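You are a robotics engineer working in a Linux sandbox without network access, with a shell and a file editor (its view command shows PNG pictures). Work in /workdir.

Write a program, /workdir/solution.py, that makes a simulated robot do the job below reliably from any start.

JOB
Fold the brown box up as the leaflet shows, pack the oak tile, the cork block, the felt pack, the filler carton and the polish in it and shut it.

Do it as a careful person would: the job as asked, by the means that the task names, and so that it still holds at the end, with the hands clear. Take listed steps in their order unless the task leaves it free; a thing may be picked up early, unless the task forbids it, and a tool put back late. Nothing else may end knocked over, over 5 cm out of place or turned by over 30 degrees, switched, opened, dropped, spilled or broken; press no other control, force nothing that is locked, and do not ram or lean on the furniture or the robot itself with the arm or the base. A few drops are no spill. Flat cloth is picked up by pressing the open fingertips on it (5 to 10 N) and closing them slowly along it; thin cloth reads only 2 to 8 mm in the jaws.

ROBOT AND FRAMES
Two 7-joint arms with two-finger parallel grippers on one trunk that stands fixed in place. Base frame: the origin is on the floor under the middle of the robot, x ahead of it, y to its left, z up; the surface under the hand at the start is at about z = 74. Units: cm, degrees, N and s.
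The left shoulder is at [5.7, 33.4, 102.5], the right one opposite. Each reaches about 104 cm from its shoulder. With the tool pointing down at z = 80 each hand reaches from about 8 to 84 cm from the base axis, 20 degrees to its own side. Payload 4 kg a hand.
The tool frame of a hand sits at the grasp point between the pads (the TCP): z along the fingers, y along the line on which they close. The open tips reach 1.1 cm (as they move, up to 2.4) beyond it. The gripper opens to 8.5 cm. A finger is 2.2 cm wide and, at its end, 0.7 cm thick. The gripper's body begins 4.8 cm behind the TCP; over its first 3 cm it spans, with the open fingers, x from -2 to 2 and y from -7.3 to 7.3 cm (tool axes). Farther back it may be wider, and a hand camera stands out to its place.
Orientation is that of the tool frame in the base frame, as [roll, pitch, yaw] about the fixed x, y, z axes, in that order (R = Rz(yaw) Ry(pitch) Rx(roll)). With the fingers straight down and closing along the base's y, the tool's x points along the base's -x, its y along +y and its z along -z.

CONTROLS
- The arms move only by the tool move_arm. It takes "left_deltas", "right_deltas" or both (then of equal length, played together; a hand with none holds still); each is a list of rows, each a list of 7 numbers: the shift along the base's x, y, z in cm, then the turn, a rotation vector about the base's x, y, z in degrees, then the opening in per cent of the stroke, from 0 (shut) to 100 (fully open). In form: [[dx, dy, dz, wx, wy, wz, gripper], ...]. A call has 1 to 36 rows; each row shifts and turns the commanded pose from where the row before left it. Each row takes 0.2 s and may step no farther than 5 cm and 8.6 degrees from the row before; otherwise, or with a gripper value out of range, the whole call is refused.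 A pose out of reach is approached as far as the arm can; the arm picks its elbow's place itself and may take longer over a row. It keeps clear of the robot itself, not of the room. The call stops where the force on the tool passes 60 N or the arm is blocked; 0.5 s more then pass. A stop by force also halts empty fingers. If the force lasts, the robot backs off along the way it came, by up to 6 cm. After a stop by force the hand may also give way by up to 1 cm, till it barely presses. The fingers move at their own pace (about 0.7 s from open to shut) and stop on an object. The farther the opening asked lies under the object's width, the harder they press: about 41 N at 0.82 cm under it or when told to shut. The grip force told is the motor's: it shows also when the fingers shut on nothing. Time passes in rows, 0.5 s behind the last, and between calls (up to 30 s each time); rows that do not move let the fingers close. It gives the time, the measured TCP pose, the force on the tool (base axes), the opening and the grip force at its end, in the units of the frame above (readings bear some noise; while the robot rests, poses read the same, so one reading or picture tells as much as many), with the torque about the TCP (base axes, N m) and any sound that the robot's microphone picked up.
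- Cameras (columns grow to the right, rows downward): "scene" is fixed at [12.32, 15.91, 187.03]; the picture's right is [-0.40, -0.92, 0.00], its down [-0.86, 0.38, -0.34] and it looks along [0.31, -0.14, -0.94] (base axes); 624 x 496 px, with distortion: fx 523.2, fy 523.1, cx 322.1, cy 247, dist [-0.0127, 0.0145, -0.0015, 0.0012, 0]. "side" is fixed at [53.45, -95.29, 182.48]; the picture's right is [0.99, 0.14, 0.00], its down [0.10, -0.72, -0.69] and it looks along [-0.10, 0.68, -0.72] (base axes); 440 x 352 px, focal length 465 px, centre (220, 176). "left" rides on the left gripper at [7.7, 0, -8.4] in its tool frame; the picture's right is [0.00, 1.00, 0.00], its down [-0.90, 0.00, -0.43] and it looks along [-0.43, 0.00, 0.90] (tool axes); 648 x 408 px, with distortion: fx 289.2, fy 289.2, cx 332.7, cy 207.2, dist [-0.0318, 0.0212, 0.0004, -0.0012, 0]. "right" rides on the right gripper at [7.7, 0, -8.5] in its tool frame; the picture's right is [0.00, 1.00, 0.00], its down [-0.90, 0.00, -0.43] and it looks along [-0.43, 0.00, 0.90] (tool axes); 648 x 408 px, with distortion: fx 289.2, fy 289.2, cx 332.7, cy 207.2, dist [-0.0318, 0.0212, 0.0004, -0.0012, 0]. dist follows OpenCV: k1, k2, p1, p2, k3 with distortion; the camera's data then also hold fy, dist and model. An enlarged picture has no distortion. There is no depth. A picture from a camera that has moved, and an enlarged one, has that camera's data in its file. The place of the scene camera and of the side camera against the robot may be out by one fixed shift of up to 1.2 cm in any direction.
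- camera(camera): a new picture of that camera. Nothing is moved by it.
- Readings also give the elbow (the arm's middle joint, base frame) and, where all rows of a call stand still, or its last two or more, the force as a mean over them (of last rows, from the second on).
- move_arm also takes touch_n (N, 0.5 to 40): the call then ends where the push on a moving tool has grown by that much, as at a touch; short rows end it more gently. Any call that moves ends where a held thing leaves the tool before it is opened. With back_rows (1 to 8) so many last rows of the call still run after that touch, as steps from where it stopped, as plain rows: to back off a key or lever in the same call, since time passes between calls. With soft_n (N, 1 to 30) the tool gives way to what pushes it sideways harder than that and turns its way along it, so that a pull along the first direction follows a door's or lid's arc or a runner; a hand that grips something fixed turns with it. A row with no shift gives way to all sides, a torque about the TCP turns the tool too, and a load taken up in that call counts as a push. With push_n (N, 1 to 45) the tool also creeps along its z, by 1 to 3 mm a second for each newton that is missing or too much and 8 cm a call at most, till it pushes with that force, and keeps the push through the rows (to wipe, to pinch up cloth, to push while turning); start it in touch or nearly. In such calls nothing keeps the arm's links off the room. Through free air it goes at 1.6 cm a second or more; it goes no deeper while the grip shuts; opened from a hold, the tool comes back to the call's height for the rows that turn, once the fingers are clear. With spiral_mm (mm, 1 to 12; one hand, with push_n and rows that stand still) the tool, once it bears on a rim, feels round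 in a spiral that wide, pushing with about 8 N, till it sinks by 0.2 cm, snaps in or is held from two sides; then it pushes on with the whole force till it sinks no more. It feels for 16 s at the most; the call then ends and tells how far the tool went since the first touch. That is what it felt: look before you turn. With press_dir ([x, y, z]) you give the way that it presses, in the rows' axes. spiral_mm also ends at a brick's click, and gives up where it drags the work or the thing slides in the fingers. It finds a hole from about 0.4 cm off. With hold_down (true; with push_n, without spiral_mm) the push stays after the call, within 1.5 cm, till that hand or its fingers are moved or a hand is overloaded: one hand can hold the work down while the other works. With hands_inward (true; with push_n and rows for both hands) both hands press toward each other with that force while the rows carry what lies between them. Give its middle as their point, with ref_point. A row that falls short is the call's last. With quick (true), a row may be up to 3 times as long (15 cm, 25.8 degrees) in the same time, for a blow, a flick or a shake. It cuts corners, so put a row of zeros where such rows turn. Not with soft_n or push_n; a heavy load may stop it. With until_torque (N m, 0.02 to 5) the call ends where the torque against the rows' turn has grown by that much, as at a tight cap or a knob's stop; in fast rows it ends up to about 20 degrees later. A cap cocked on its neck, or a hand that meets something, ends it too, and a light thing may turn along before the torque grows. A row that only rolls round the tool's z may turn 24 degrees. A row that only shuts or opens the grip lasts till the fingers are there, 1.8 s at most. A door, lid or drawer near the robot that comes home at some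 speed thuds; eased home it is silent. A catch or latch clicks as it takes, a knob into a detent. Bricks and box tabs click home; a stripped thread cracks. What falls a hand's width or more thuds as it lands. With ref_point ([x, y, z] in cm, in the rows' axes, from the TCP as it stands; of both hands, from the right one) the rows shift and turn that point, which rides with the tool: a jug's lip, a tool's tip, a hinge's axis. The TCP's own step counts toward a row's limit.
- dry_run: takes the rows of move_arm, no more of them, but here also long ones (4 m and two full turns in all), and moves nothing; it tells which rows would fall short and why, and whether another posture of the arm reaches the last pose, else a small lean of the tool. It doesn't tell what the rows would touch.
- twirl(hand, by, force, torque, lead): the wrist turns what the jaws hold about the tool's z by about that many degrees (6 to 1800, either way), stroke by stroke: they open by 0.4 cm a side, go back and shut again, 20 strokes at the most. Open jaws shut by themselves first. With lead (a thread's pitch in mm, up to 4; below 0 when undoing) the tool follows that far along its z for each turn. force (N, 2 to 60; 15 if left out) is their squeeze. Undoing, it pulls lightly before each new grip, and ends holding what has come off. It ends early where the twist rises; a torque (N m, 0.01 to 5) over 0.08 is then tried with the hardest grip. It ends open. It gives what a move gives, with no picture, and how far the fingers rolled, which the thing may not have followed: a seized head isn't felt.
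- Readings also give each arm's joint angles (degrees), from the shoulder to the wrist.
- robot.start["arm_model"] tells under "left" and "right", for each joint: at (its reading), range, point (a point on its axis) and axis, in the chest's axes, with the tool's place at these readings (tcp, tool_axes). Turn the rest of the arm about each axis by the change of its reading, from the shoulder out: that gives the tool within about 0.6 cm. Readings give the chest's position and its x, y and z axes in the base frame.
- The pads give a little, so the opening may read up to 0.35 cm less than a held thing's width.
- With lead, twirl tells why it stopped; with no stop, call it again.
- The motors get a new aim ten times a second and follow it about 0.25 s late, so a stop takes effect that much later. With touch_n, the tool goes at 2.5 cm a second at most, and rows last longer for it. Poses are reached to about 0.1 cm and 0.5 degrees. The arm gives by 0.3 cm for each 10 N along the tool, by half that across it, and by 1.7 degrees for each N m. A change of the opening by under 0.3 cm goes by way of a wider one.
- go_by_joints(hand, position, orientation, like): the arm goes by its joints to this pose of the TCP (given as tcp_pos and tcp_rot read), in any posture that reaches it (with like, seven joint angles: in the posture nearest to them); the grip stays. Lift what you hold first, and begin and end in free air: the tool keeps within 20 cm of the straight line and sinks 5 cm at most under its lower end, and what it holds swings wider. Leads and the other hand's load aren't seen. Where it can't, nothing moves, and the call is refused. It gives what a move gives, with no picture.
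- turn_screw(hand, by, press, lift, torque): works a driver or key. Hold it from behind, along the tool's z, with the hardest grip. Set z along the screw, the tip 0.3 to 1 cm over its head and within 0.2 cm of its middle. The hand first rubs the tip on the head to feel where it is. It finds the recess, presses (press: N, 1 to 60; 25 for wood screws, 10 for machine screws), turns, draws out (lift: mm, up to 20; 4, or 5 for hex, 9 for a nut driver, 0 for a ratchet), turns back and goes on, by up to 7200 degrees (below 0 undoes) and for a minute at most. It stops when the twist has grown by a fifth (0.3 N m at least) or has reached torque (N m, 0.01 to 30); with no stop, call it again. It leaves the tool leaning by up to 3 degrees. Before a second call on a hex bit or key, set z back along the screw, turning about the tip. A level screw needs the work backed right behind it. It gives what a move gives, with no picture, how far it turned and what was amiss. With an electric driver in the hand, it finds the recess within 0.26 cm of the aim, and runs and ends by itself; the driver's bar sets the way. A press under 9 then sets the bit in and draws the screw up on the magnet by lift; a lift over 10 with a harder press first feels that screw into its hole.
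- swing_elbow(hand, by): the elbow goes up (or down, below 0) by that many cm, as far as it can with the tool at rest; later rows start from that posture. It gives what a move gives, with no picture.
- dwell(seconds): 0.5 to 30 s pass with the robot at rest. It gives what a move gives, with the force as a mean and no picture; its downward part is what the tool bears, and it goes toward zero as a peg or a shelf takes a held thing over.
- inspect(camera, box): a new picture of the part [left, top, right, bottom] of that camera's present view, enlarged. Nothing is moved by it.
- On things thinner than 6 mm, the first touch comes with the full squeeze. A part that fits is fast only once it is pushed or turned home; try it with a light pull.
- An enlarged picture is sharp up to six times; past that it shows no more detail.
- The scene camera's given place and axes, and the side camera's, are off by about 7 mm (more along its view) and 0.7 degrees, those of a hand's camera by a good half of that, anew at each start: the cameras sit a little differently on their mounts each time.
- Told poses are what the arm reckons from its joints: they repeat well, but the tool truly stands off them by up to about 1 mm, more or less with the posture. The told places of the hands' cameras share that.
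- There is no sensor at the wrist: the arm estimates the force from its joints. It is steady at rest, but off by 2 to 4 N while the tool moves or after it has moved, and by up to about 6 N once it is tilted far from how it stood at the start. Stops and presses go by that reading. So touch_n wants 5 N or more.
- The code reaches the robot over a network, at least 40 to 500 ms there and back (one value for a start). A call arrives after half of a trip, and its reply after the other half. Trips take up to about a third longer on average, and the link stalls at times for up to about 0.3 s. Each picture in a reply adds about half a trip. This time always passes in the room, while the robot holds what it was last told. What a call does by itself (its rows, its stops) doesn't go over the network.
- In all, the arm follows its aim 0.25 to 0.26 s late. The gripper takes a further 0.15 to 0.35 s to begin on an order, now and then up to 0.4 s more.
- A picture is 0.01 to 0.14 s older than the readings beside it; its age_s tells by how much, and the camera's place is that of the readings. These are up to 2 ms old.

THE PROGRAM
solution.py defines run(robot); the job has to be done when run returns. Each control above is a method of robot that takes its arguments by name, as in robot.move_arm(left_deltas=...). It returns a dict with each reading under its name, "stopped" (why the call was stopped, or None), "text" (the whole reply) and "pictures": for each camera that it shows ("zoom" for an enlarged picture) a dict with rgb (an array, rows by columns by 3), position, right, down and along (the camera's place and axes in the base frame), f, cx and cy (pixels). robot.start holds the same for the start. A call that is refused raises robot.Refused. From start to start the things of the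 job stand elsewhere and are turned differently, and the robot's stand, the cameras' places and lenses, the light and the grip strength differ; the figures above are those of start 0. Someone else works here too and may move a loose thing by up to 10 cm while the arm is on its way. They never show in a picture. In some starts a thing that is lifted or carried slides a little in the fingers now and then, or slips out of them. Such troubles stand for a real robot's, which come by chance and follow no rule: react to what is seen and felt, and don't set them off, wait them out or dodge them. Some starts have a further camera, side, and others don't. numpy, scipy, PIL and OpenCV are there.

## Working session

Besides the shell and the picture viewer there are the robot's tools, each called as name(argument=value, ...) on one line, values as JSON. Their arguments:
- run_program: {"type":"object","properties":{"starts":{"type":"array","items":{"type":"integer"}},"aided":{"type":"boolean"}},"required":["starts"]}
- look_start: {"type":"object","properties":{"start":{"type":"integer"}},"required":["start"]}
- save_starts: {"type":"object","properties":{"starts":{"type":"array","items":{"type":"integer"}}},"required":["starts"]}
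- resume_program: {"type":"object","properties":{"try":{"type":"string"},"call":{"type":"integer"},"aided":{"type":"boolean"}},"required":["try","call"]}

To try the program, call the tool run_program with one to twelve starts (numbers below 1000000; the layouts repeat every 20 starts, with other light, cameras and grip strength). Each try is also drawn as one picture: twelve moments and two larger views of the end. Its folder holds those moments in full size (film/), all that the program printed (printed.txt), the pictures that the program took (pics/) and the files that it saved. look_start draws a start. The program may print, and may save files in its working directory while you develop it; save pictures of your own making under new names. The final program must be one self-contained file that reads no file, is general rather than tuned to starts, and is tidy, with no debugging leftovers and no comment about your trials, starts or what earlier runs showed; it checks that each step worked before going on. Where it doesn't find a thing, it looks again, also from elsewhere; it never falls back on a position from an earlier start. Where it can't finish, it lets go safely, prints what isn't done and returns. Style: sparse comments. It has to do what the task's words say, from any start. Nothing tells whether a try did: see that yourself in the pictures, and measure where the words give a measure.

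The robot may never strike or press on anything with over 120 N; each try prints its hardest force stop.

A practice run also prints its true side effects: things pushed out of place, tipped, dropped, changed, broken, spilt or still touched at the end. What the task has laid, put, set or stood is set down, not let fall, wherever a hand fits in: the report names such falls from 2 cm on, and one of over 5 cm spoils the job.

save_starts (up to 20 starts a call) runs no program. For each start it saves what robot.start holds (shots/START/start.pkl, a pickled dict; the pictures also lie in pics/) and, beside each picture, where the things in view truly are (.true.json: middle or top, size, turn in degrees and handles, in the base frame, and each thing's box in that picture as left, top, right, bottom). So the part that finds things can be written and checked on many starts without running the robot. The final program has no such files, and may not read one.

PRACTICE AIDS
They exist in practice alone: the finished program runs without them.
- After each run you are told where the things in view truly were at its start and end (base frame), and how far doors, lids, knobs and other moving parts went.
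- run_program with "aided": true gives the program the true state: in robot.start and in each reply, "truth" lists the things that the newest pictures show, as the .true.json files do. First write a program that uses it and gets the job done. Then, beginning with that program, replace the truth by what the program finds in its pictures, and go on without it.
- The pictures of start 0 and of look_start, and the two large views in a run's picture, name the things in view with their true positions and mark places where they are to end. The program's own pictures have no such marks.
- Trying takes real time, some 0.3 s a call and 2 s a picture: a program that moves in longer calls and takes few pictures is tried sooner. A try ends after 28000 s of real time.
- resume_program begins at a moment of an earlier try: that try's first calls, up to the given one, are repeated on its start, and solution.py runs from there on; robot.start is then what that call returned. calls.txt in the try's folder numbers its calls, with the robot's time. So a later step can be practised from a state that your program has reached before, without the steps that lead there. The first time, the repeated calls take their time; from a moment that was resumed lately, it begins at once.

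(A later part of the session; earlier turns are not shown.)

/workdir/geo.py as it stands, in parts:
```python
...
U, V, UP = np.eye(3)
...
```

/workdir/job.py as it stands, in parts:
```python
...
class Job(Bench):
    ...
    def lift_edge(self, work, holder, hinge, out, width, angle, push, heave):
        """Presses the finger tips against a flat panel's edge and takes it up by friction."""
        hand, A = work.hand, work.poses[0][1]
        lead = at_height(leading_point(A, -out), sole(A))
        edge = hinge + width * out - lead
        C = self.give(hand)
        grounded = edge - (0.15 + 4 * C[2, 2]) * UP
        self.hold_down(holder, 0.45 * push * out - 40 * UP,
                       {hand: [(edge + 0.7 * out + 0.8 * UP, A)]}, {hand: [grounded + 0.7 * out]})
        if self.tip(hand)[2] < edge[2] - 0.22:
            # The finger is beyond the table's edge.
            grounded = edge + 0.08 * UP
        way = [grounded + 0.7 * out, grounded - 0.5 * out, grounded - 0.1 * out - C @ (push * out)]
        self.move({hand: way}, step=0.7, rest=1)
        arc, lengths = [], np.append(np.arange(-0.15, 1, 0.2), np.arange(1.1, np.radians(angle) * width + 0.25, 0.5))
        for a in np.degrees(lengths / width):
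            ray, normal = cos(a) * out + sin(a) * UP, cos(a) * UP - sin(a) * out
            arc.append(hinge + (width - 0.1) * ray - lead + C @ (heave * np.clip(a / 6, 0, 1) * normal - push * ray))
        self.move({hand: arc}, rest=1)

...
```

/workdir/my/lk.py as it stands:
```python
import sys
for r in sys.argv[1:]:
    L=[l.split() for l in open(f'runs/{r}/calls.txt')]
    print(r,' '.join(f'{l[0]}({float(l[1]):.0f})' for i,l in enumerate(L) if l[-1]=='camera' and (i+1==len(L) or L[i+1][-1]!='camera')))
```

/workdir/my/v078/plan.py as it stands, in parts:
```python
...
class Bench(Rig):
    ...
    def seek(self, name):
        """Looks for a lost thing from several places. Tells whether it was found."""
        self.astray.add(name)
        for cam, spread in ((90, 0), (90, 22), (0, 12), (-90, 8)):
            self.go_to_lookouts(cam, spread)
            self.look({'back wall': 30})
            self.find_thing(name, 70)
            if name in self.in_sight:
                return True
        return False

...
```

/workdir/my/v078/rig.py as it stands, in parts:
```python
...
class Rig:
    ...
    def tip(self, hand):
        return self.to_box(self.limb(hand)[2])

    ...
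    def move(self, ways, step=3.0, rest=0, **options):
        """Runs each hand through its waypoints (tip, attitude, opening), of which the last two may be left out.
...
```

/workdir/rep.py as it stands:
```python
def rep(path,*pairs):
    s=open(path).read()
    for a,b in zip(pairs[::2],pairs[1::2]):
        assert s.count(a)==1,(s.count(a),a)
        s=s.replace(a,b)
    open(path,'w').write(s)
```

run_program(starts=[113,4000,4003,4006,4009,4012,4015,4018], aided=true)

```text
start 113: the program ran to its end; ended at 955 s after 493 calls; force stops 0; side effects: kit sander was dropped, not set down; kit wax was dropped, not set down; cork block was let fall 7 cm into its place; polish was let fall 6 cm into its place; picture: runs/079_start113/film.png
truly, at the start (base frame, cm): brown box middle [56.8, -22.0, 74.1], turned -23.0 degrees; oak tile middle [78.6, 30.9, 74.9], turned -145.0 degrees; brown box inside top [56.9, -21.8, 74.3], turned -23.0 degrees; cork block middle [50.7, 23.3, 74.9], turned -89.0 degrees; felt pack middle [53.0, -52.0, 74.9], turned 128.0 degrees; filler carton middle [77.1, -52.7, 74.8], turned -96.0 degrees; polish middle [42.9, -43.3, 74.9], turned -112.0 degrees; brown box left lid wing middle [56.1, 6.6, 74.1], turned to 0.0 degrees (shut 90.0, open 0.0); brown box left back ear middle [50.2, -5.1, 74.1], turned to 0.0 degrees (shut 90.0, open 0.0); brown box wall top middle [50.7, -36.7, 74.1], turned to 0.0 degrees (shut 90.0, open 0.0); brown box inner wall middle [49.6, -39.2, 74.1], turned to 0.0 degrees (shut 90.0, open 0.0); brown box front wall middle [51.7, -34.1, 74.1], turned to -0.0 degrees (shut 90.0, open 0.0); brown box right front ear middle [63.3, -39.1, 74.1], turned to -0.0 degrees (shut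 90.0, open 0.0); brown box left front ear middle [40.1, -29.3, 74.1], turned to -0.0 degrees (shut 90.0, open 0.0); brown box lid middle [66.7, 1.8, 74.1], turned to 0.0 degrees (shut 90.0, open 0.0); brown box back wall middle [61.9, -9.9, 74.1], turned to -0.0 degrees (shut 90.0, open 0.0)
truly, at the end (base frame, cm): brown box middle [56.1, -22.2, 74.1], turned -24.0 degrees; brown box inside top [56.2, -22.0, 74.3], turned -24.0 degrees; brown box wall top middle [51.9, -31.6, 79.0], turned to 94.1 degrees (shut 90.0, open 0.0); brown box front wall middle [51.7, -31.9, 76.6], turned to 89.4 degrees (shut 90.0, open 0.0); brown box inner wall middle [52.0, -31.2, 76.6], turned to 85.1 degrees (shut 90.0, open 0.0); brown box lid flap middle [52.2, -30.8, 76.5], turned to 85.6 degrees (shut 90.0, open 0.0); brown box lid middle [56.4, -21.5, 78.8], turned to 94.1 degrees (shut 90.0, open 0.0); brown box back wall middle [60.6, -12.3, 76.6], turned to 87.5 degrees (shut 90.0, open 0.0); brown box right lid wing middle [65.0, -25.7, 76.8], turned to 93.4 degrees (shut 90.0, open 0.0); brown box left lid wing middle [47.6, -17.8, 76.8], turned to 93.2 degrees (shut 90.0, open 0.0); brown box right side middle [65.4, -26.3, 76.6], turned to 90.5 degrees (shut 90.0, open 0.0); brown box left side middle [46.9, -18.0, 76.6], turned to 90.1 degrees (shut 90.0, open 0.0); leaflet middle [89.8, -20.0, 87.3], turned -99.0 degrees
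truly, parts that move: brown box left lid wing turns from 90 (shut) to 0 (open) degrees: 0 at the start, 0 to 158.2 on the way, 93.2 at the end; brown box left back ear turns from 90 (shut) to 0 (open) degrees: 0 at the start, -75 to 162.9 on the way, 89.4 at the end; brown box wall top turns from 90 (shut) to 0 (open) degrees: 0 at the start, 0 to 98.4 on the way, 94.1 at the end; brown box inner wall turns from 90 (shut) to 0 (open) degrees: 0 at the start, -1.6 to 109.1 on the way, 85.1 at the end; brown box front wall turns from 90 (shut) to 0 (open) degrees: -0 at the start, -0 to 90.8 on the way, 89.4 at the end; brown box right front ear turns from 90 (shut) to 0 (open) degrees: -0 at the start, -76.7 to 164.9 on the way, 89.6 at the end; brown box left front ear turns from 90 (shut) to 0 (open) degrees: -0 at the start, -75 to 161.6 on the way, 89.6 at the end; brown box lid turns from 90 (shut) to 0 (open) degrees: 0 at the start, -1.7 to 94.1 on the way, 94.1 at the end
Could not raise the front wall: its edge has not come up
Could not pack the cork block: it has slipped from the fingers
DROP #314 cork [-0.7,-6.2,1.2] tilt 0
Could not pack the cork block: x
FREE #385 fill [31.5,-19.6,0.8] [25.5,-19.6,0.8] box[-0,-0,-0]
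DROP #426 poli [7.1,-3.3,1.2] tilt 0
Could not pack the polish: x
PACKED [0.2,-0,1.2] [-0.1,-0.1,1.2] [-0.1,-0.1,1.2] [0.1,0.1,1.1] [-0.1,-0,1.2]
DONE #493 t954 cpu273

start 4000: the program ran to its end; ended at 950 s after 513 calls; force stops 0; side effects: kit oak was dropped, not set down; kit crayons was dropped, not set down; oak tile was let fall 5 cm into its place; filler carton was let fall 7 cm into its place; picture: runs/079_start4000/film.png
truly, at the start (base frame, cm): brown box middle [49.1, 3.0, 74.1], turned -19.0 degrees; oak tile middle [72.7, 48.7, 74.9], turned 90.0 degrees; brown box inside top [49.2, 3.2, 74.3], turned -19.0 degrees; cork block middle [42.5, 42.2, 74.9], turned 64.0 degrees; felt pack middle [41.7, -38.6, 74.9], turned -134.0 degrees; filler carton middle [40.6, -24.7, 74.8], turned -48.0 degrees; polish middle [30.2, -24.5, 74.9], turned 159.0 degrees; brown box lid middle [57.4, 27.4, 74.1], turned to 0.0 degrees (shut 90.0, open 0.0); brown box left lid wing middle [46.5, 31.4, 74.1], turned to 0.0 degrees (shut 90.0, open 0.0); brown box back wall middle [53.4, 15.4, 74.1], turned to -0.0 degrees (shut 90.0, open 0.0); brown box left back ear middle [41.4, 19.4, 74.1], turned to 0.0 degrees (shut 90.0, open 0.0); brown box right front ear middle [56.8, -13.6, 74.1], turned to -0.0 degrees (shut 90.0, open 0.0); brown box wall top middle [44.0, -12.1, 74.1], turned to 0.0 degrees (shut 90.0, open 0.0); brown box inner wall middle [43.1, -14.6, 74.1], turned to 0.0 degrees (shut 90.0, open 0.0); brown box front wall middle [44.9, -9.4, 74.1], turned to -0.0 degrees (shut 90.0, open 0.0); brown box right lid wing middle [68.6, 23.9, 74.1], turned to 0.0 degrees (shut 90.0, open 0.0)
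truly, at the end (base frame, cm): brown box inside top [48.8, 2.5, 74.3], turned -18.0 degrees; brown box wall top middle [45.6, -7.5, 79.0], turned to 94.0 degrees (shut 90.0, open 0.0); brown box lid flap middle [45.9, -6.8, 76.7], turned to 86.3 degrees (shut 90.0, open 0.0); brown box front wall middle [45.5, -7.9, 76.6], turned to 89.4 degrees (shut 90.0, open 0.0); brown box inner wall middle [45.7, -7.2, 76.6], turned to 85.1 degrees (shut 90.0, open 0.0); brown box lid middle [49.0, 3.0, 78.9], turned to 93.4 degrees (shut 90.0, open 0.0); brown box back wall middle [52.1, 12.5, 76.6], turned to 87.5 degrees (shut 90.0, open 0.0); brown box left lid wing middle [39.8, 5.6, 77.0], turned to 92.3 degrees (shut 90.0, open 0.0); brown box right lid wing middle [58.0, -0.3, 77.0], turned to 93.6 degrees (shut 90.0, open 0.0); brown box left side middle [39.2, 5.4, 76.6], turned to 90.7 degrees (shut 90.0, open 0.0); brown box right side middle [58.4, -0.8, 76.6], turned to 90.3 degrees (shut 90.0, open 0.0); leaflet middle [79.0, -4.9, 87.3], turned -102.0 degrees
truly, parts that move: brown box lid turns from 90 (shut) to 0 (open) degrees: 0 at the start, -1.8 to 93.4 on the way, 93.4 at the end; brown box left lid wing turns from 90 (shut) to 0 (open) degrees: 0 at the start, 0 to 157 on the way, 92.3 at the end; brown box back wall turns from 90 (shut) to 0 (open) degrees: -0 at the start, -0.2 to 90.6 on the way, 87.5 at the end; brown box left back ear turns from 90 (shut) to 0 (open) degrees: 0 at the start, -75.7 to 164.5 on the way, 89.5 at the end; brown box right front ear turns from 90 (shut) to 0 (open) degrees: -0 at the start, -77.5 to 163.4 on the way, 89.6 at the end; brown box wall top turns from 90 (shut) to 0 (open) degrees: 0 at the start, 0 to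 98.2 on the way, 94 at the end; brown box inner wall turns from 90 (shut) to 0 (open) degrees: 0 at the start, -0.7 to 109.2 on the way, 85.1 at the end; brown box front wall turns from 90 (shut) to 0 (open) degrees: -0 at the start, -0 to 90.8 on the way, 89.4 at the end
DROP #248 oak  [-4.3,7.2,1.2] tilt 0
Could not pack the oak tile: x
Could not pack the oak tile: it is not squarely and alone between the fingers
Could not pack the oak tile: it is not squarely and alone between the fingers
FREE #322 oak  [-4.2,7.4,1.2] [-2.8,5.9,1.2] box[0,-0,0]
DROP #418 fill [5.7,4.7,1.1] tilt 0
Could not pack the filler carton: x
PACKED [0,0,1.2] [0,-0.4,1.2] [0.1,0,1.2] [0.1,0.1,1.1] [0.1,0.1,1.2]
DONE #513 t949 cpu303

start 4003: the program ran to its end; ended at 882 s after 446 calls; force stops 0; side effects: polish was let fall 5 cm into its place; picture: runs/079_start4003/film.png
truly, at the start (base frame, cm): brown box middle [47.6, -5.7, 74.1], turned -17.0 degrees; oak tile middle [75.3, 39.3, 74.9], turned 30.0 degrees; brown box inside top [47.7, -5.6, 74.3], turned -17.0 degrees; cork block middle [42.1, 40.5, 74.9], turned 159.0 degrees; felt pack middle [36.0, -44.4, 74.9], turned 15.0 degrees; filler carton middle [54.7, -41.6, 74.8], turned -138.0 degrees; polish middle [34.1, -32.1, 74.9], turned -92.0 degrees; brown box wall top middle [42.9, -20.9, 74.1], turned to 0.0 degrees (shut 90.0, open 0.0); brown box right front ear middle [55.7, -22.2, 74.1], turned to -0.0 degrees (shut 90.0, open 0.0); brown box inner wall middle [42.0, -23.5, 74.1], turned to 0.0 degrees (shut 90.0, open 0.0); brown box front wall middle [43.7, -18.3, 74.1], turned to -0.0 degrees (shut 90.0, open 0.0); brown box right side middle [59.7, -9.5, 74.1], turned to 0.0 degrees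 (shut 90.0, open 0.0); brown box left back ear middle [39.5, 10.5, 74.1], turned to 0.0 degrees (shut 90.0, open 0.0); brown box left front ear middle [31.6, -14.6, 74.1], turned to -0.0 degrees (shut 90.0, open 0.0); brown box back wall middle [51.6, 6.8, 74.1], turned to -0.0 degrees (shut 90.0, open 0.0); brown box left lid wing middle [44.3, 22.6, 74.1], turned to 0.0 degrees (shut 90.0, open 0.0)
truly, at the end (base frame, cm): brown box inside top [47.4, -6.0, 74.3], turned -17.0 degrees; brown box wall top middle [44.3, -16.1, 79.0], turned to 94.0 degrees (shut 90.0, open 0.0); brown box lid flap middle [44.6, -15.3, 76.7], turned to 86.3 degrees (shut 90.0, open 0.0); brown box front wall middle [44.2, -16.4, 76.6], turned to 89.5 degrees (shut 90.0, open 0.0); brown box inner wall middle [44.5, -15.7, 76.6], turned to 85.1 degrees (shut 90.0, open 0.0); brown box lid middle [47.6, -5.5, 78.9], turned to 93.4 degrees (shut 90.0, open 0.0); brown box back wall middle [50.5, 4.1, 76.6], turned to 87.5 degrees (shut 90.0, open 0.0); brown box left lid wing middle [38.3, -3.0, 77.0], turned to 92.5 degrees (shut 90.0, open 0.0); brown box right lid wing middle [56.7, -8.6, 77.0], turned to 93.6 degrees (shut 90.0, open 0.0); brown box left side middle [37.7, -3.2, 76.6], turned to 91.4 degrees (shut 90.0, open 0.0); brown box right side middle [57.0, -9.2, 76.6], turned to 91.3 degrees (shut 90.0, open 0.0); leaflet middle [79.2, -10.8, 87.3], turned -103.0 degrees
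truly, parts that move: brown box wall top turns from 90 (shut) to 0 (open) degrees: 0 at the start, 0 to 98.8 on the way, 94 at the end; brown box right front ear turns from 90 (shut) to 0 (open) degrees: -0 at the start, -76.3 to 163.3 on the way, 89.6 at the end; brown box inner wall turns from 90 (shut) to 0 (open) degrees: 0 at the start, -1.6 to 108.3 on the way, 85.1 at the end; brown box front wall turns from 90 (shut) to 0 (open) degrees: -0 at the start, -0 to 90.8 on the way, 89.5 at the end; brown box right side turns from 90 (shut) to 0 (open) degrees: 0 at the start, 0 to 160.2 on the way, 91.3 at the end; brown box left back ear turns from 90 (shut) to 0 (open) degrees: 0 at the start, -74.5 to 164.4 on the way, 89.5 at the end; brown box left front ear turns from 90 (shut) to 0 (open) degrees: -0 at the start, -74.6 to 166.9 on the way, 89.6 at the end; brown box back wall turns from 90 (shut) to 0 (open) degrees: -0 at the start, -0.2 to 90.6 on the way, 87.5 at the end
DROP #323 fill [4,7.6,1.1] tilt 0
Could not pack the filler carton: x
DROP #377 poli [3.9,-3.6,2.3] tilt 154
Could not pack the polish: x
PACKED [0.2,0,1.2] [-0.3,-0.1,1.2] [-0.1,0.1,1.2] [0.2,-0,1.1] [-0.3,-0,1.2]
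DONE #446 t880 cpu225

start 4006: the program ran to its end; ended at 1419 s after 586 calls; force stops 0; side effects: kit sander was dropped, not set down; kit crayons was dropped, not set down; cork block was let fall 7 cm into its place; filler carton was let fall 7 cm into its place; picture: runs/079_start4006/film.png
truly, at the start (base frame, cm): brown box middle [56.0, 3.6, 74.1], turned -7.0 degrees; oak tile middle [70.6, 50.8, 74.9], turned 162.0 degrees; brown box inside top [56.0, 3.8, 74.3], turned -7.0 degrees; cork block middle [50.5, 53.1, 74.9], turned 1.0 degrees; felt pack middle [41.2, -23.9, 74.9], turned -175.0 degrees; filler carton middle [61.7, -33.3, 74.8], turned -80.0 degrees; polish middle [43.0, -35.5, 74.9], turned -130.0 degrees; brown box inner wall middle [53.7, -14.9, 74.1], turned to 0.0 degrees (shut 90.0, open 0.0); brown box wall top middle [54.0, -12.2, 74.1], turned to 0.0 degrees (shut 90.0, open 0.0); brown box front wall middle [54.4, -9.4, 74.1], turned to -0.0 degrees (shut 90.0, open 0.0); brown box left front ear middle [41.8, -7.9, 74.1], turned to -0.0 degrees (shut 90.0, open 0.0); brown box right front ear middle [66.8, -11.1, 74.1], turned to -0.0 degrees (shut 90.0, open 0.0); brown box left lid wing middle [47.8, 31.0, 74.1], turned to 0.0 degrees (shut 90.0, open 0.0); brown box left back ear middle [45.2, 18.2, 74.1], turned to 0.0 degrees (shut 90.0, open 0.0); brown box left side middle [43.5, 5.2, 74.1], turned to 0.0 degrees (shut 90.0, open 0.0); brown box lid middle [59.3, 29.1, 74.1], turned to 0.0 degrees (shut 90.0, open 0.0)
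truly, at the end (base frame, cm): brown box middle [54.7, -4.1, 74.1], turned -8.0 degrees; oak tile middle [51.3, 0.5, 75.2], turned -98.0 degrees; brown box inside top [54.7, -4.0, 74.3], turned -8.0 degrees; cork block middle [54.1, -7.6, 75.2], turned 82.0 degrees; felt pack middle [48.6, -6.5, 75.2], turned -97.0 degrees; filler carton middle [61.7, 2.7, 75.1], turned 172.0 degrees; polish middle [43.0, -35.5, 74.9], turned -130.0 degrees; brown box lid flap middle [59.5, 29.1, 88.3], turned to 33.9 degrees (shut 90.0, open 0.0); brown box left lid wing middle [48.5, 20.2, 83.4], turned to 91.6 degrees (shut 90.0, open 0.0); brown box lid middle [58.1, 19.4, 81.6], turned to -1.7 degrees (shut 90.0, open 0.0); brown box wall top middle [53.2, -14.4, 79.0], turned to 93.5 degrees (shut 90.0, open 0.0); brown box front wall middle [53.2, -14.7, 76.6], turned to 89.4 degrees (shut 90.0, open 0.0); brown box inner wall middle [53.3, -14.0, 76.6], turned to 85.6 degrees (shut 90.0, open 0.0); brown box right lid wing middle [67.5, 17.4, 83.4], turned to 93.1 degrees (shut 90.0, open 0.0); brown box left side middle [44.7, -2.7, 76.6], turned to 90.5 degrees (shut 90.0, open 0.0); brown box left back ear middle [48.9, 7.0, 76.6], turned to 92.4 degrees (shut 90.0, open 0.0)
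truly, parts that move: brown box inner wall turns from 90 (shut) to 0 (open) degrees: 0 at the start, -1.5 to 108.8 on the way, 85.6 at the end; brown box wall top turns from 90 (shut) to 0 (open) degrees: 0 at the start, 0 to 98.3 on the way, 93.5 at the end; brown box front wall turns from 90 (shut) to 0 (open) degrees: -0 at the start, -0 to 90.8 on the way, 89.4 at the end; brown box left front ear turns from 90 (shut) to 0 (open) degrees: -0 at the start, -74.5 to 165.5 on the way, 89.6 at the end; brown box right front ear turns from 90 (shut) to 0 (open) degrees: -0 at the start, -75.9 to 164.1 on the way, 89.6 at the end; brown box left lid wing turns from 90 (shut) to 0 (open) degrees: 0 at the start, 0 to 155 on the way, 91.6 at the end; brown box left back ear turns from 90 (shut) to 0 (open) degrees: 0 at the start, -74.4 to 163.3 on the way, 92.4 at the end; brown box left side turns from 90 (shut) to 0 (open) degrees: 0 at the start, 0 to 159.6 on the way, 90.5 at the end
Could not raise the front wall: its edge has not come up
DROP #293 cork [0.1,-4.1,1.2] tilt 0
Could not pack the cork block: x
DROP #372 fill [5.9,7.8,1.1] tilt 0
Could not pack the filler carton: x
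Could not pack the filler carton: it is not to be seen
Could not pack the filler carton: it is not to be seen
Could not pack the filler carton: it is not to be seen
Could not pack the filler carton: it is not to be seen
Could not pack the filler carton: it is not to be seen
Could not pack the filler carton: it is not to be seen
FAILED pack the filler carton

start 4009: the program ran to its end; ended at 838 s after 443 calls; force stops 0; side effects: kit crayons was dropped, not set down; filler carton was let fall 7 cm into its place; picture: runs/079_start4009/film.png
truly, at the start (base frame, cm): brown box middle [50.8, -6.3, 74.1], turned -15.0 degrees; oak tile middle [49.2, 44.8, 74.9], turned 105.0 degrees; brown box inside top [50.8, -6.1, 74.3], turned -15.0 degrees; cork block middle [58.2, 55.1, 74.9], turned -29.0 degrees; felt pack middle [67.5, -40.9, 74.9], turned -120.0 degrees; filler carton middle [63.6, -29.2, 74.8], turned -16.0 degrees; polish middle [42.4, -35.0, 74.9], turned 153.0 degrees; brown box lid middle [57.5, 18.5, 74.1], turned to 0.0 degrees (shut 90.0, open 0.0); brown box back wall middle [54.2, 6.4, 74.1], turned to -0.0 degrees (shut 90.0, open 0.0); brown box left lid wing middle [46.4, 21.9, 74.1], turned to 0.0 degrees (shut 90.0, open 0.0); brown box left back ear middle [42.1, 9.6, 74.1], turned to 0.0 degrees (shut 90.0, open 0.0); brown box inner wall middle [45.9, -24.3, 74.1], turned to 0.0 degrees (shut 90.0, open 0.0); brown box wall top middle [46.6, -21.7, 74.1], turned to 0.0 degrees (shut 90.0, open 0.0); brown box front wall middle [47.3, -19.0, 74.1], turned to -0.0 degrees (shut 90.0, open 0.0); brown box right lid wing middle [68.9, 15.8, 74.1], turned to 0.0 degrees (shut 90.0, open 0.0); brown box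 right back ear middle [66.4, 3.0, 74.1], turned to 0.0 degrees (shut 90.0, open 0.0)
truly, at the end (base frame, cm): brown box inside top [50.7, -6.3, 74.3], turned -15.0 degrees; brown box wall top middle [48.0, -16.5, 79.0], turned to 92.7 degrees (shut 90.0, open 0.0); brown box lid flap middle [48.2, -15.7, 76.7], turned to 86.2 degrees (shut 90.0, open 0.0); brown box inner wall middle [48.1, -16.1, 76.6], turned to 86.5 degrees (shut 90.0, open 0.0); brown box front wall middle [47.9, -16.8, 76.6], turned to 89.4 degrees (shut 90.0, open 0.0); brown box lid middle [50.8, -5.8, 78.9], turned to 93.5 degrees (shut 90.0, open 0.0); brown box right lid wing middle [60.0, -8.6, 76.9], turned to 93.5 degrees (shut 90.0, open 0.0); brown box right side middle [60.5, -9.1, 76.6], turned to 90.2 degrees (shut 90.0, open 0.0); brown box back wall middle [53.5, 3.9, 76.6], turned to 87.5 degrees (shut 90.0, open 0.0); brown box left lid wing middle [41.4, -3.6, 76.9], turned to 91.0 degrees (shut 90.0, open 0.0); brown box left side middle [40.9, -3.8, 76.6], turned to 90.4 degrees (shut 90.0, open 0.0); leaflet middle [84.9, -3.7, 87.3], turned -98.0 degrees
truly, parts that move: brown box lid turns from 90 (shut) to 0 (open) degrees: 0 at the start, -0.3 to 93.5 on the way, 93.5 at the end; brown box back wall turns from 90 (shut) to 0 (open) degrees: -0 at the start, -0.2 to 90.6 on the way, 87.5 at the end; brown box left lid wing turns from 90 (shut) to 0 (open) degrees: 0 at the start, 0 to 154.8 on the way, 91 at the end; brown box left back ear turns from 90 (shut) to 0 (open) degrees: 0 at the start, -75.8 to 164.1 on the way, 89.5 at the end; brown box inner wall turns from 90 (shut) to 0 (open) degrees: 0 at the start, -1.3 to 109.9 on the way, 86.5 at the end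; brown box wall top turns from 90 (shut) to 0 (open) degrees: 0 at the start, 0 to 98 on the way, 92.7 at the end; brown box front wall turns from 90 (shut) to 0 (open) degrees: -0 at the start, -0 to 90.8 on the way, 89.4 at the end; brown box right lid wing turns from 90 (shut) to 0 (open) degrees: 0 at the start, 0 to 159.3 on the way, 93.5 at the end
DROP #322 fill [3.2,8.1,1.1] tilt 0
Could not pack the filler carton: x
DROP #376 poli [7.1,-3.4,1.2] tilt 0
Could not pack the polish: x
PACKED [-0,0.1,1.2] [-0,-0.5,1.2] [0.1,-0,1.2] [0.2,-0,1.1] [0.2,-0.1,1.2]
DONE #443 t837 cpu224

start 4012: the program ran to its end; ended at 968 s after 539 calls; force stops 0; side effects: kit wax was dropped, not set down; polish was let fall 7 cm into its place; picture: runs/079_start4012/film.png
truly, at the start (base frame, cm): brown box middle [58.3, -2.6, 74.1], turned 11.0 degrees; oak tile middle [51.6, 47.2, 74.9], turned -148.0 degrees; brown box inside top [58.2, -2.4, 74.3], turned 11.0 degrees; cork block middle [73.5, 51.8, 74.9], turned -67.0 degrees; felt pack middle [65.2, -31.8, 74.9], turned 161.0 degrees; filler carton middle [54.5, -37.1, 74.8], turned -63.0 degrees; polish middle [44.8, -31.0, 74.9], turned -5.0 degrees; brown box left front ear middle [48.3, -17.9, 74.1], turned to -0.0 degrees (shut 90.0, open 0.0); brown box inner wall middle [61.7, -20.9, 74.1], turned to 0.0 degrees (shut 90.0, open 0.0); brown box wall top middle [61.2, -18.2, 74.1], turned to -0.0 degrees (shut 90.0, open 0.0); brown box front wall middle [60.7, -15.5, 74.1], turned to -0.0 degrees (shut 90.0, open 0.0); brown box left back ear middle [43.5, 8.0, 74.1], turned to 0.0 degrees (shut 90.0, open 0.0); brown box left lid wing middle [42.0, 20.9, 74.1], turned to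 0.0 degrees (shut 90.0, open 0.0); brown box back wall middle [55.8, 10.3, 74.1], turned to -0.0 degrees (shut 90.0, open 0.0); brown box left side middle [45.9, -4.9, 74.1], turned to 0.0 degrees (shut 90.0, open 0.0); brown box lid middle [53.5, 22.7, 74.1], turned to 0.0 degrees (shut 90.0, open 0.0)
truly, at the end (base frame, cm): brown box wall top middle [59.7, -13.6, 79.0], turned to 92.8 degrees (shut 90.0, open 0.0); brown box lid flap middle [59.5, -12.8, 76.8], turned to 86.4 degrees (shut 90.0, open 0.0); brown box inner wall middle [59.6, -13.2, 76.6], turned to 86.4 degrees (shut 90.0, open 0.0); brown box front wall middle [59.7, -13.9, 76.6], turned to 89.4 degrees (shut 90.0, open 0.0); brown box lid middle [57.7, -2.7, 78.9], turned to 93.3 degrees (shut 90.0, open 0.0); brown box back wall middle [55.8, 7.1, 76.6], turned to 87.5 degrees (shut 90.0, open 0.0); brown box left lid wing middle [48.2, -4.8, 77.0], turned to 91.4 degrees (shut 90.0, open 0.0); brown box right lid wing middle [67.2, -1.3, 77.0], turned to 93.1 degrees (shut 90.0, open 0.0); brown box left side middle [47.8, -5.3, 76.6], turned to 90.4 degrees (shut 90.0, open 0.0); brown box right side middle [67.8, -1.6, 76.6], turned to 90.0 degrees (shut 90.0, open 0.0); leaflet middle [89.4, -1.2, 87.3], turned -96.0 degrees
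truly, parts that move: brown box left front ear turns from 90 (shut) to 0 (open) degrees: -0 at the start, -73.6 to 165.1 on the way, 89.6 at the end; brown box inner wall turns from 90 (shut) to 0 (open) degrees: 0 at the start, -1.6 to 109.4 on the way, 86.4 at the end; brown box wall top turns from 90 (shut) to 0 (open) degrees: -0 at the start, -0 to 98.3 on the way, 92.8 at the end; brown box front wall turns from 90 (shut) to 0 (open) degrees: -0 at the start, -0 to 90.8 on the way, 89.4 at the end; brown box left back ear turns from 90 (shut) to 0 (open) degrees: 0 at the start, -73.5 to 164.1 on the way, 89.5 at the end; brown box left lid wing turns from 90 (shut) to 0 (open) degrees: 0 at the start, -0.1 to 155.1 on the way, 91.4 at the end; brown box back wall turns from 90 (shut) to 0 (open) degrees: -0 at the start, -0.2 to 90.6 on the way, 87.5 at the end; brown box left side turns from 90 (shut) to 0 (open) degrees: 0 at the start, 0 to 159.3 on the way, 90.4 at the end
Could not raise the front wall: its edge has not come up
Could not fold the near wing up: the near wing is bent by only 0 degrees
Could not fold the near wing up: the near wing is bent by only 0 degrees
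Could not fold the near wing up: the near wing is bent by only 0 degrees
DROP #370 cork [-2.2,-4.9,1.2] tilt 0
Could not pack the cork block: x
DROP #472 poli [7,-3.6,1.2] tilt 0
Could not pack the polish: x
PACKED [0.2,0,1.2] [0.4,-0.2,1.2] [-0.3,0.1,1.2] [0.1,0,1.1] [0.1,0,1.2]
DONE #539 t968 cpu264

start 4015: the program ran to its end; ended at 1022 s after 494 calls; force stops 0; side effects: kit wax was dropped, not set down; polish was let fall 5 cm into its place; picture: runs/079_start4015/film.png
truly, at the start (base frame, cm): brown box middle [60.5, 4.5, 74.1], turned -15.0 degrees; oak tile middle [85.9, 46.9, 74.9], turned 46.0 degrees; brown box inside top [60.5, 4.7, 74.3], turned -15.0 degrees; cork block middle [59.5, 51.7, 74.9], turned -89.0 degrees; felt pack middle [54.6, -23.1, 74.9], turned 157.0 degrees; filler carton middle [77.0, -35.9, 74.8], turned 171.0 degrees; polish middle [52.5, -37.7, 74.9], turned 100.0 degrees; brown box left back ear middle [51.7, 20.4, 74.1], turned to 0.0 degrees (shut 90.0, open 0.0); brown box inner wall middle [55.7, -13.5, 74.1], turned to 0.0 degrees (shut 90.0, open 0.0); brown box wall top middle [56.4, -10.9, 74.1], turned to 0.0 degrees (shut 90.0, open 0.0); brown box left side middle [48.3, 7.8, 74.1], turned to 0.0 degrees (shut 90.0, open 0.0); brown box left lid wing middle [56.0, 32.7, 74.1], turned to 0.0 degrees (shut 90.0, open 0.0); brown box front wall middle [57.1, -8.2, 74.1], turned to -0.0 degrees (shut 90.0, open 0.0); brown box back wall middle [63.9, 17.2, 74.1], turned to -0.0 degrees (shut 90.0, open 0.0); brown box left front ear middle [44.9, -5.0, 74.1], turned to -0.0 degrees (shut 90.0, open 0.0); brown box lid middle [67.1, 29.4, 74.1], turned to 0.0 degrees (shut 90.0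, open 0.0)
truly, at the end (base frame, cm): brown box inside top [60.1, 3.8, 74.3], turned -17.0 degrees; brown box wall top middle [57.1, -6.3, 79.1], turned to 90.4 degrees (shut 90.0, open 0.0); brown box lid flap middle [57.3, -5.5, 76.7], turned to 86.4 degrees (shut 90.0, open 0.0); brown box inner wall middle [57.2, -6.0, 76.6], turned to 88.8 degrees (shut 90.0, open 0.0); brown box front wall middle [57.0, -6.6, 76.6], turned to 89.4 degrees (shut 90.0, open 0.0); brown box lid middle [60.3, 4.3, 78.9], turned to 93.3 degrees (shut 90.0, open 0.0); brown box right lid wing middle [69.3, 1.2, 77.0], turned to 93.8 degrees (shut 90.0, open 0.0); brown box right side middle [69.8, 0.7, 76.6], turned to 90.2 degrees (shut 90.0, open 0.0); brown box back wall middle [63.1, 13.9, 76.6], turned to 87.5 degrees (shut 90.0, open 0.0); brown box left lid wing middle [50.9, 6.7, 77.0], turned to 90.0 degrees (shut 90.0, open 0.0); brown box left side middle [50.3, 6.5, 76.6], turned to 90.4 degrees (shut 90.0, open 0.0); leaflet middle [94.0, -6.4, 87.3], turned -101.0 degrees
truly, parts that move: brown box left back ear turns from 90 (shut) to 0 (open) degrees: 0 at the start, -73.5 to 162.7 on the way, 89.5 at the end; brown box inner wall turns from 90 (shut) to 0 (open) degrees: 0 at the start, -0.8 to 109.7 on the way, 88.8 at the end; brown box wall top turns from 90 (shut) to 0 (open) degrees: 0 at the start, 0 to 98.3 on the way, 90.4 at the end; brown box left side turns from 90 (shut) to 0 (open) degrees: 0 at the start, 0 to 159.3 on the way, 90.4 at the end; brown box left lid wing turns from 90 (shut) to 0 (open) degrees: 0 at the start, 0 to 152.7 on the way, 90 at the end; brown box front wall turns from 90 (shut) to 0 (open) degrees: -0 at the start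, -0 to 91.1 on the way, 89.4 at the end; brown box back wall turns from 90 (shut) to 0 (open) degrees: -0 at the start, -0.2 to 90.6 on the way, 87.5 at the end; brown box left front ear turns from 90 (shut) to 0 (open) degrees: -0 at the start, -73.5 to 165.9 on the way, 89.6 at the end
Could not fold the near wing up: the near wing is bent by only 4 degrees
Could not pack the oak tile: it has slipped from the fingers
DROP #297 oak  [-5.8,4.6,1.2] tilt 0
Could not pack the oak tile: x
DROP #426 poli [4.3,-2.6,2.2] tilt 24
Could not pack the polish: x
PACKED [-0.2,-0.2,1.2] [-0.1,-0.2,1.2] [-0,-0,1.2] [-0.2,-0,1.1] [-0.1,0.1,1.2]
DONE #494 t1020 cpu265

start 4018: the program ran to its end; ended at 1100 s after 459 calls; force stops 0; side effects: kit oak was dropped, not set down; oak tile was let fall 7 cm into its place; picture: runs/079_start4018/film.png
truly, at the start (base frame, cm): brown box middle [50.8, -4.1, 74.1], turned -24.0 degrees; oak tile middle [68.5, 42.4, 74.9], turned 149.0 degrees; brown box inside top [50.8, -4.0, 74.3], turned -24.0 degrees; cork block middle [43.5, 34.0, 74.9], turned -166.0 degrees; felt pack middle [51.0, -31.4, 74.9], turned 17.0 degrees; filler carton middle [58.5, -52.2, 74.8], turned -74.0 degrees; polish middle [41.4, -30.8, 74.9], turned -164.0 degrees; brown box right front ear middle [57.0, -21.3, 74.1], turned to -0.0 degrees (shut 90.0, open 0.0); brown box left back ear middle [44.4, 12.9, 74.1], turned to 0.0 degrees (shut 90.0, open 0.0); brown box inner wall middle [43.3, -21.2, 74.1], turned to 0.0 degrees (shut 90.0, open 0.0); brown box left side middle [39.2, 0.9, 74.1], turned to 0.0 degrees (shut 90.0, open 0.0); brown box wall top middle [44.4, -18.7, 74.1], turned to 0.0 degrees (shut 90.0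, open 0.0); brown box back wall middle [56.0, 7.9, 74.1], turned to -0.0 degrees (shut 90.0, open 0.0); brown box front wall middle [45.5, -16.2, 74.1], turned to -0.0 degrees (shut 90.0, open 0.0); brown box left lid wing middle [50.5, 24.4, 74.1], turned to 0.0 degrees (shut 90.0, open 0.0); brown box lid middle [61.0, 19.4, 74.1], turned to 0.0 degrees (shut 90.0, open 0.0)
truly, at the end (base frame, cm): brown box inside top [51.0, -4.4, 74.3], turned -23.0 degrees; brown box wall top middle [46.9, -14.1, 79.0], turned to 93.1 degrees (shut 90.0, open 0.0); brown box lid flap middle [47.2, -13.3, 76.9], turned to 86.7 degrees (shut 90.0, open 0.0); brown box inner wall middle [47.0, -13.7, 76.6], turned to 86.0 degrees (shut 90.0, open 0.0); brown box front wall middle [46.8, -14.4, 76.6], turned to 89.4 degrees (shut 90.0, open 0.0); brown box lid middle [51.2, -3.9, 79.0], turned to 92.9 degrees (shut 90.0, open 0.0); brown box back wall middle [55.1, 5.4, 76.6], turned to 87.4 degrees (shut 90.0, open 0.0); brown box left lid wing middle [42.2, -0.5, 77.0], turned to 92.3 degrees (shut 90.0, open 0.0); brown box right lid wing middle [59.9, -7.9, 77.0], turned to 93.0 degrees (shut 90.0, open 0.0); brown box left side middle [41.6, -0.6, 76.6], turned to 90.4 degrees (shut 90.0, open 0.0); brown box right side middle [60.2, -8.5, 76.6], turned to 90.5 degrees (shut 90.0, open 0.0); leaflet middle [84.4, -11.2, 87.3], turned -96.0 degrees
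truly, parts that move: brown box right front ear turns from 90 (shut) to 0 (open) degrees: -0 at the start, -75.8 to 166 on the way, 89.6 at the end; brown box left back ear turns from 90 (shut) to 0 (open) degrees: 0 at the start, -74.2 to 164.2 on the way, 89.5 at the end; brown box inner wall turns from 90 (shut) to 0 (open) degrees: 0 at the start, -1.6 to 109.1 on the way, 86 at the end; brown box left side turns from 90 (shut) to 0 (open) degrees: 0 at the start, 0 to 159.6 on the way, 90.4 at the end; brown box wall top turns from 90 (shut) to 0 (open) degrees: 0 at the start, 0 to 98.3 on the way, 93.1 at the end; brown box back wall turns from 90 (shut) to 0 (open) degrees: -0 at the start, -0.2 to 90.6 on the way, 87.4 at the end; brown box front wall turns from 90 (shut) to 0 (open) degrees: -0 at the start, -0 to 90.8 on the way, 89.4 at the end; brown box left lid wing turns from 90 (shut) to 0 (open) degrees: 0 at the start, 0 to 156.8 on the way, 92.3 at the end
Could not raise the front wall: its edge has not come up
DROP #276 oak  [-5.5,5,1.2] tilt 0
Could not pack the oak tile: x
DROP #362 fill [3.5,6,1.1] tilt 0
Could not pack the filler carton: x
PACKED [-1,0.9,1.2] [0.1,-0.1,1.2] [0.1,0,1.2] [-0.1,0,1.1] [0.1,0.1,1.2]
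DONE #459 t1098 cpu350
```

```bash
cd /workdir; grep -A14 "DROP #372" runs/079_start4006/log.txt | grep "look\|DROP\|MOVED" | cut -c1-200; python3 my/lk.py 079_start4006 | grep -o "37[0-9](.*" | cut -c1-120; awk '/^== 9 /,/^== 10 /' runs/079_start4012/log.txt | grep "plan\|hold_down\|lift_edge\|look\|TROUBLE" | cut -c1-170;  awk '/^== 9 /,/^== 10 /' runs/079_start4015/log.txt | grep "plan\|hold_down\|lift_edge\|look\|TROUBLE" | cut -c1-170
```

```text
DROP #372 fill [5.9,7.8,1.1] tilt 0
 look #378 err[0.1,-0.1,-0.1] bw=27/31 lid=4/-2 flap=30/34 Fbe=96/93
 look #384 err[0,-0.1,-0.1] bw=27/31 lid=3/-2 flap=31/34 Fbe=97/93
 look #389 err[-0,-0,-0.2] Fbe=97/93
372(770) 378(774) 384(784) 389(804) 396(825) 403(853) 411(891) 419(903) 425(910) 431(919) 436(940) 443(963) 450(993) 456
 plan r c5 [-15.6,27,7]A(-180;-0,-7) sw32 r9.0 + l c3 [4.5,29,9]A(0;8,8) sw32 r9.0 gap6.6
 look #185 err[0,-0,0.4] no-fil no-pol
 look #197 err[-0.1,-0,-0.6] no-fil no-pol
TROUBLE #197 the near wing is bent by only 0 degrees
 look #203 err[-0.1,-0,-0.6] no-fil no-pol
 plan r c5 [-15.6,22.5,7]A(-180;-0,-14) sw32 r9.0 + l c1 [4.5,24.5,9]A(0;8,-0) sw32 r9.0 gap6.5
 look #208 err[-0.1,-0,-0.6] no-fil no-pol
 look #220 err[-0,-0,-0.6] no-fil
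TROUBLE #220 the near wing is bent by only 0 degrees
 look #226 err[0,0,-0.5] oak[-0.1,-0.5,-0.7] no-fil
 plan r c10 [-15.6,31.5,7]A(-180;-0,-21) sw32 r9.0 + l c0 [4.5,31,9]A(0;-0,-0) sw32 r9.0 gap4.5
 look #231 err[0,-0,-0.5] no-fil no-pol
 look #243 err[-0.1,-0,-0.5] no-fil no-pol
TROUBLE #243 the near wing is bent by only 0 degrees
 look #249 err[-0.1,-0,-0.5] no-fil no-pol
 plan l c7 [-15.6,22.5,7]A(-180;-0,7) sw32 r9.0 + r c10 [4.5,20.5,9]A(0;-8,-16) sw32 r3.4 gap4.3
 look #258 err[-0.1,-0,-0.5] oak[0.2,-0.5,-0.7] no-fil
 look #270 err[-0.1,-0,-0.5] no-fil
 plan l c2 [-15.6,22.5,7]A(-180;-0,-7) sw32 r9.0 + r c18 [4.5,20.5,9]A(0;-8,-30) sw32 r0.9 gap3.4
 look #163 err[-0.1,0.1,-0.7] wt=95/90 iw=85/89 cor[-0.2,0.6,0.6] no-fel
 look #175 err[-0.1,0.1,-0.4] wt=95/90 iw=85/89 cor[-0.2,-1,-1.4] no-fel
TROUBLE #175 the near wing is bent by only 4 degrees
 look #181 err[-0.1,0.1,-0.4] wt=95/90 iw=85/89 oak[-0.1,-0.8,-0.7] no-fel
 plan r c19 [-15.6,22.5,7]A(-180;-0,-21) sw32 r9.0 + l c5 [4.5,24.5,9]A(-90;-0,8) sw32 r9.0 gap3.8
 look #187 err[-0.3,0.1,-0.6] wt=95/90 iw=85/89 cor[-0.6,-0.6,-1.7]
 look #199 err[-0.2,0.1,0.1] wt=95/90 iw=85/89 Nw=94/90 cor[-0.4,-0.6,-1.4]
```

```bash
cd /workdir && awk '/^== 9 /,/^== 10 /' runs/079_start4012/log.txt | grep -A4 "look #\(185\|208\|231\|258\)" | cut -c1-150;  awk '/^== 9 /,/^== 10 /' runs/079_start4015/log.txt | grep -A4 "look #\(163\|187\)" | cut -c1-150; python3 looks.py 079_start4006 3 0.62 384:scene,left,right 396:scene,left,right 403:scene,left,right; grep -n "^PAD\|^TIP\|^MOST_GIVE\|def sole\|def leading_point\|def give" -A5 rig.py | head -60
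```

```text
 look #185 err[0,-0,0.4] no-fil no-pol
 #186 t366 _ l:[4.5,29,1.3] F[-1,-0,-0] r:[-15.6,27.7,0.9] F[-1,2,0] 
 #187 t368 _ l:[4.5,29,0.3] F[7,0,37] r:[-15.6,27.8,-0.3] F[-0,1,-1] 
 #188 t370 _ r:[-13.5,27.4,0.4] F[0,-0,-2] 
 #189 t373 _ r:[-12.2,27.2,2.6] F[-1,1,1] 
--
 look #208 err[-0.1,-0,-0.6] no-fil no-pol
 #209 t402 _ l:[4.4,24.5,1.2] F[1,-2,0] r:[-15.5,23.2,1] F[-1,1,0] 
 #210 t404 _ l:[4.4,24.5,0.3] F[7,-0,40] r:[-15.6,23.2,-0.2] F[-0,1,2] 
 #211 t406 _ r:[-14.8,23.2,0.3] F[-18,1,2] 
 #212 t409 _ r:[-12.2,22.8,2.7] F[-1,-1,0] 
--
 look #231 err[0,-0,-0.5] no-fil no-pol
 #232 t441 _ l:[4.4,31,1.1] F[-0,-0,-1] r:[-15.5,32.1,1.1] F[-2,-1,0] box[-0,0,0.5,0] 
 #233 t443 _ l:[4.5,31,0.2] F[8,-0,44] r:[-15.6,32.2,-0.3] F[-1,-2,-0] 
 #234 t445 _ r:[-13,31.8,0.6] F[-2,1,-0] 
 #235 t449 _ r:[-12,31.6,2.6] F[-0,0,-1] 
--
 look #258 err[-0.1,-0,-0.5] oak[0.2,-0.5,-0.7] no-fil
 #259 t487 _ r:[4.6,20.5,1.4] F[-1,0,1] l:[-15.6,21.8,0.9] F[1,-1,0] 
 #260 t488 _ r:[4.5,20.5,0.4] F[6,-0,28] l:[-15.6,21.8,-0.2] F[1,-0,1] 
 #261 t490 _ l:[-14.8,21.8,0.2] F[-18,-2,1] 
 #262 t494 _ l:[-13.6,21.8,3] F[-17,-1,7] box[0.1,0.1,0.5,0] Nw=44 
 look #163 err[-0.1,0.1,-0.7] wt=95/90 iw=85/89 cor[-0.2,0.6,0.6] no-fel
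 #164 t361 _ r:[4.5,20.5,1.6] F[-1,-0,0] l:[-15.5,23.1,0.8] F[1,-0,-0] 
 #165 t363 _ r:[4.4,20.5,0.5] F[3,-2,23] l:[-15.6,23.2,0.1] F[-1,-0,9] 
 #166 t365 _ l:[-14.8,23.2,0.1] F[-19,1,11] box[0.2,-0,-0.3,0] 
 #167 t369 _ l:[-12.6,23,2.7] F[0,-0,-1] Nw=5 
--
 look #187 err[-0.3,0.1,-0.6] wt=95/90 iw=85/89 cor[-0.6,-0.6,-1.7]
 #188 t409 _ l:[4.6,24.5,1.1] F[2,-0,1] r:[-15.6,23.2,1] F[-0,0,2] box[0.3,-0,0.6,0] 
 #189 t411 _ l:[4.6,24.5,0.4] F[4,-1,36] r:[-15.6,23.2,0.1] F[1,-2,7] 
 #190 t413 _ r:[-14.8,23.3,0.2] F[-20,-0,6] 
 #191 t417 _ r:[-13.3,23.1,2.9] F[-15,1,7] box[0.6,-0.1,0.6,0] Nw=49 
3:TIP, TIP_TO_WRIST, STROKE = 2.4, 33.4, 8.5
4-UPPER_ARM, FOREARM, REACH = 42.1, 31.4, 71.0
5-JOINT_STIFFNESS, TOOL_STIFFNESS, MOST_GIVE = 1e5, 30.0, 3.3
6-EASY_JOINTS = np.array([[-150, 12, -150, 0, -150, 22, -152], [150, 115, 150, 137, 150, 108, 152]])
7-SWIVELS = {32: 0, 52: 4, 12: 4, -12: 10}
8-CRUISE = 9.0
9:PAD = grid([-1.1, 1.1], [-0.72, 0.72], [0])
10-# Spheres round the shut hand: place from the finger tips in tool axes, radius, and the share of the opening that moves it.
11-HAND_SHAPE = np.array([[x, side * y, z, r, side / 2] for side in (-1, 1) for x, y, z, r in (
12-    (0.55, 0.35, -0.5, 0.6), (-0.55, 0.35, -0.5, 0.6), (0.45, 0.7, -1.6, 0.8), (-0.45, 0.7, -1.6, 0.8),
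13-    (0, 0.8, -3.3, 1.4), (0, 1.5, -5.6, 2))] + [
14-    [0, 4, -9, 2.5, 0], [0, -4, -9, 2.5, 0], [0, 0, -11, 4, 0], [7.7, 0, -11.5, 2.6, 0], [0, 0, -16, 4.4, 0],
--
26:def leading_point(A, way):
27-    """The lowest point of the pads' edge that leads when they go that way."""
28-    corners = PAD @ A.T
29-    a, b = corners[np.argsort(corners @ way)[2:]]
30-    share = np.clip(0.5 + (a[2] - b[2]) / 0.3, 0, 1)
31-    return a + share * (b - a)
--
34:def sole(A):
35-    return (PAD @ A.T)[:, 2].min()
36-
37-
38-def shortening(opening):
39-    """How far the finger tips draw back from their shut place at that opening."""
--
145:    def give(self, hand):
146-        return self.axes.T @ self.arm[hand].compliance(*self.limb(hand)) @ self.axes
147-
148-    def grips(self, hand):
149-        return self.reading(hand, 'gripper_force') > 6 and self.reading(hand, 'width') > 0.12
150-
```

View /workdir/my/m.png

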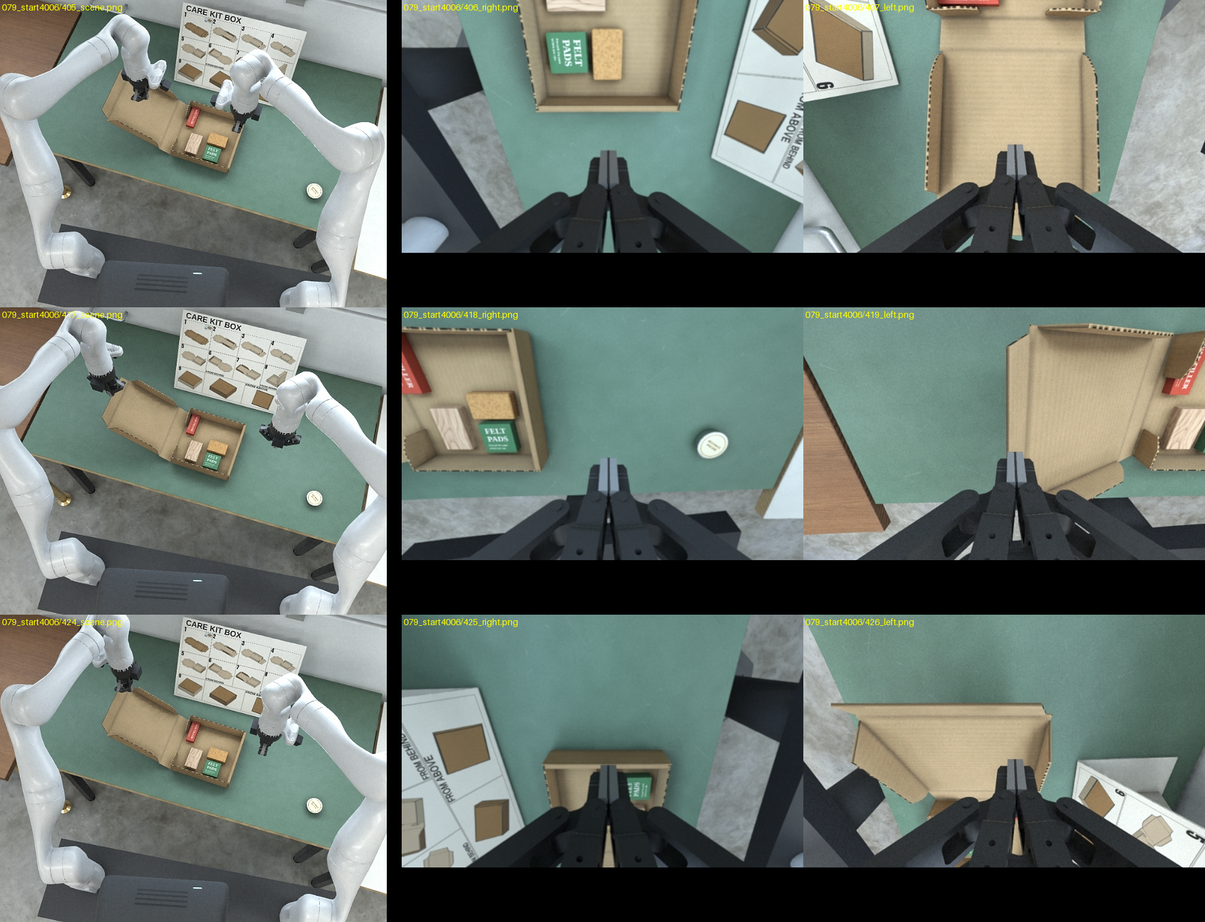

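```bash
cd /workdir && cat > my/e78.py <<'E'
from rep import rep
rep('plan.py',"((90, 0), (90, 22), (0, 12), (-90, 8))","((90, 0), (90, 22), (0, 12), (0, -4), (-90, 8))")
rep('job.py',"""            # The finger is beyond the table's edge.
            grounded = edge + 0.08 * UP
""","""            # The finger is beyond the table's edge, and has to get over it unless the card juts out.
            self.move({hand: [grounded - 0.1 * out]}, step=0.3)
            if (self.tip(hand) - edge) @ out > 0.15:
                self.move({hand: [grounded + 0.8 * out]})
                grounded = edge + 0.08 * UP
""")
E
PYTHONPATH=. python3 my/e78.py; rm extra.py; python3 mk.py 9 079_start4012 9
```

```text
resume runs/079_start4012 178
```

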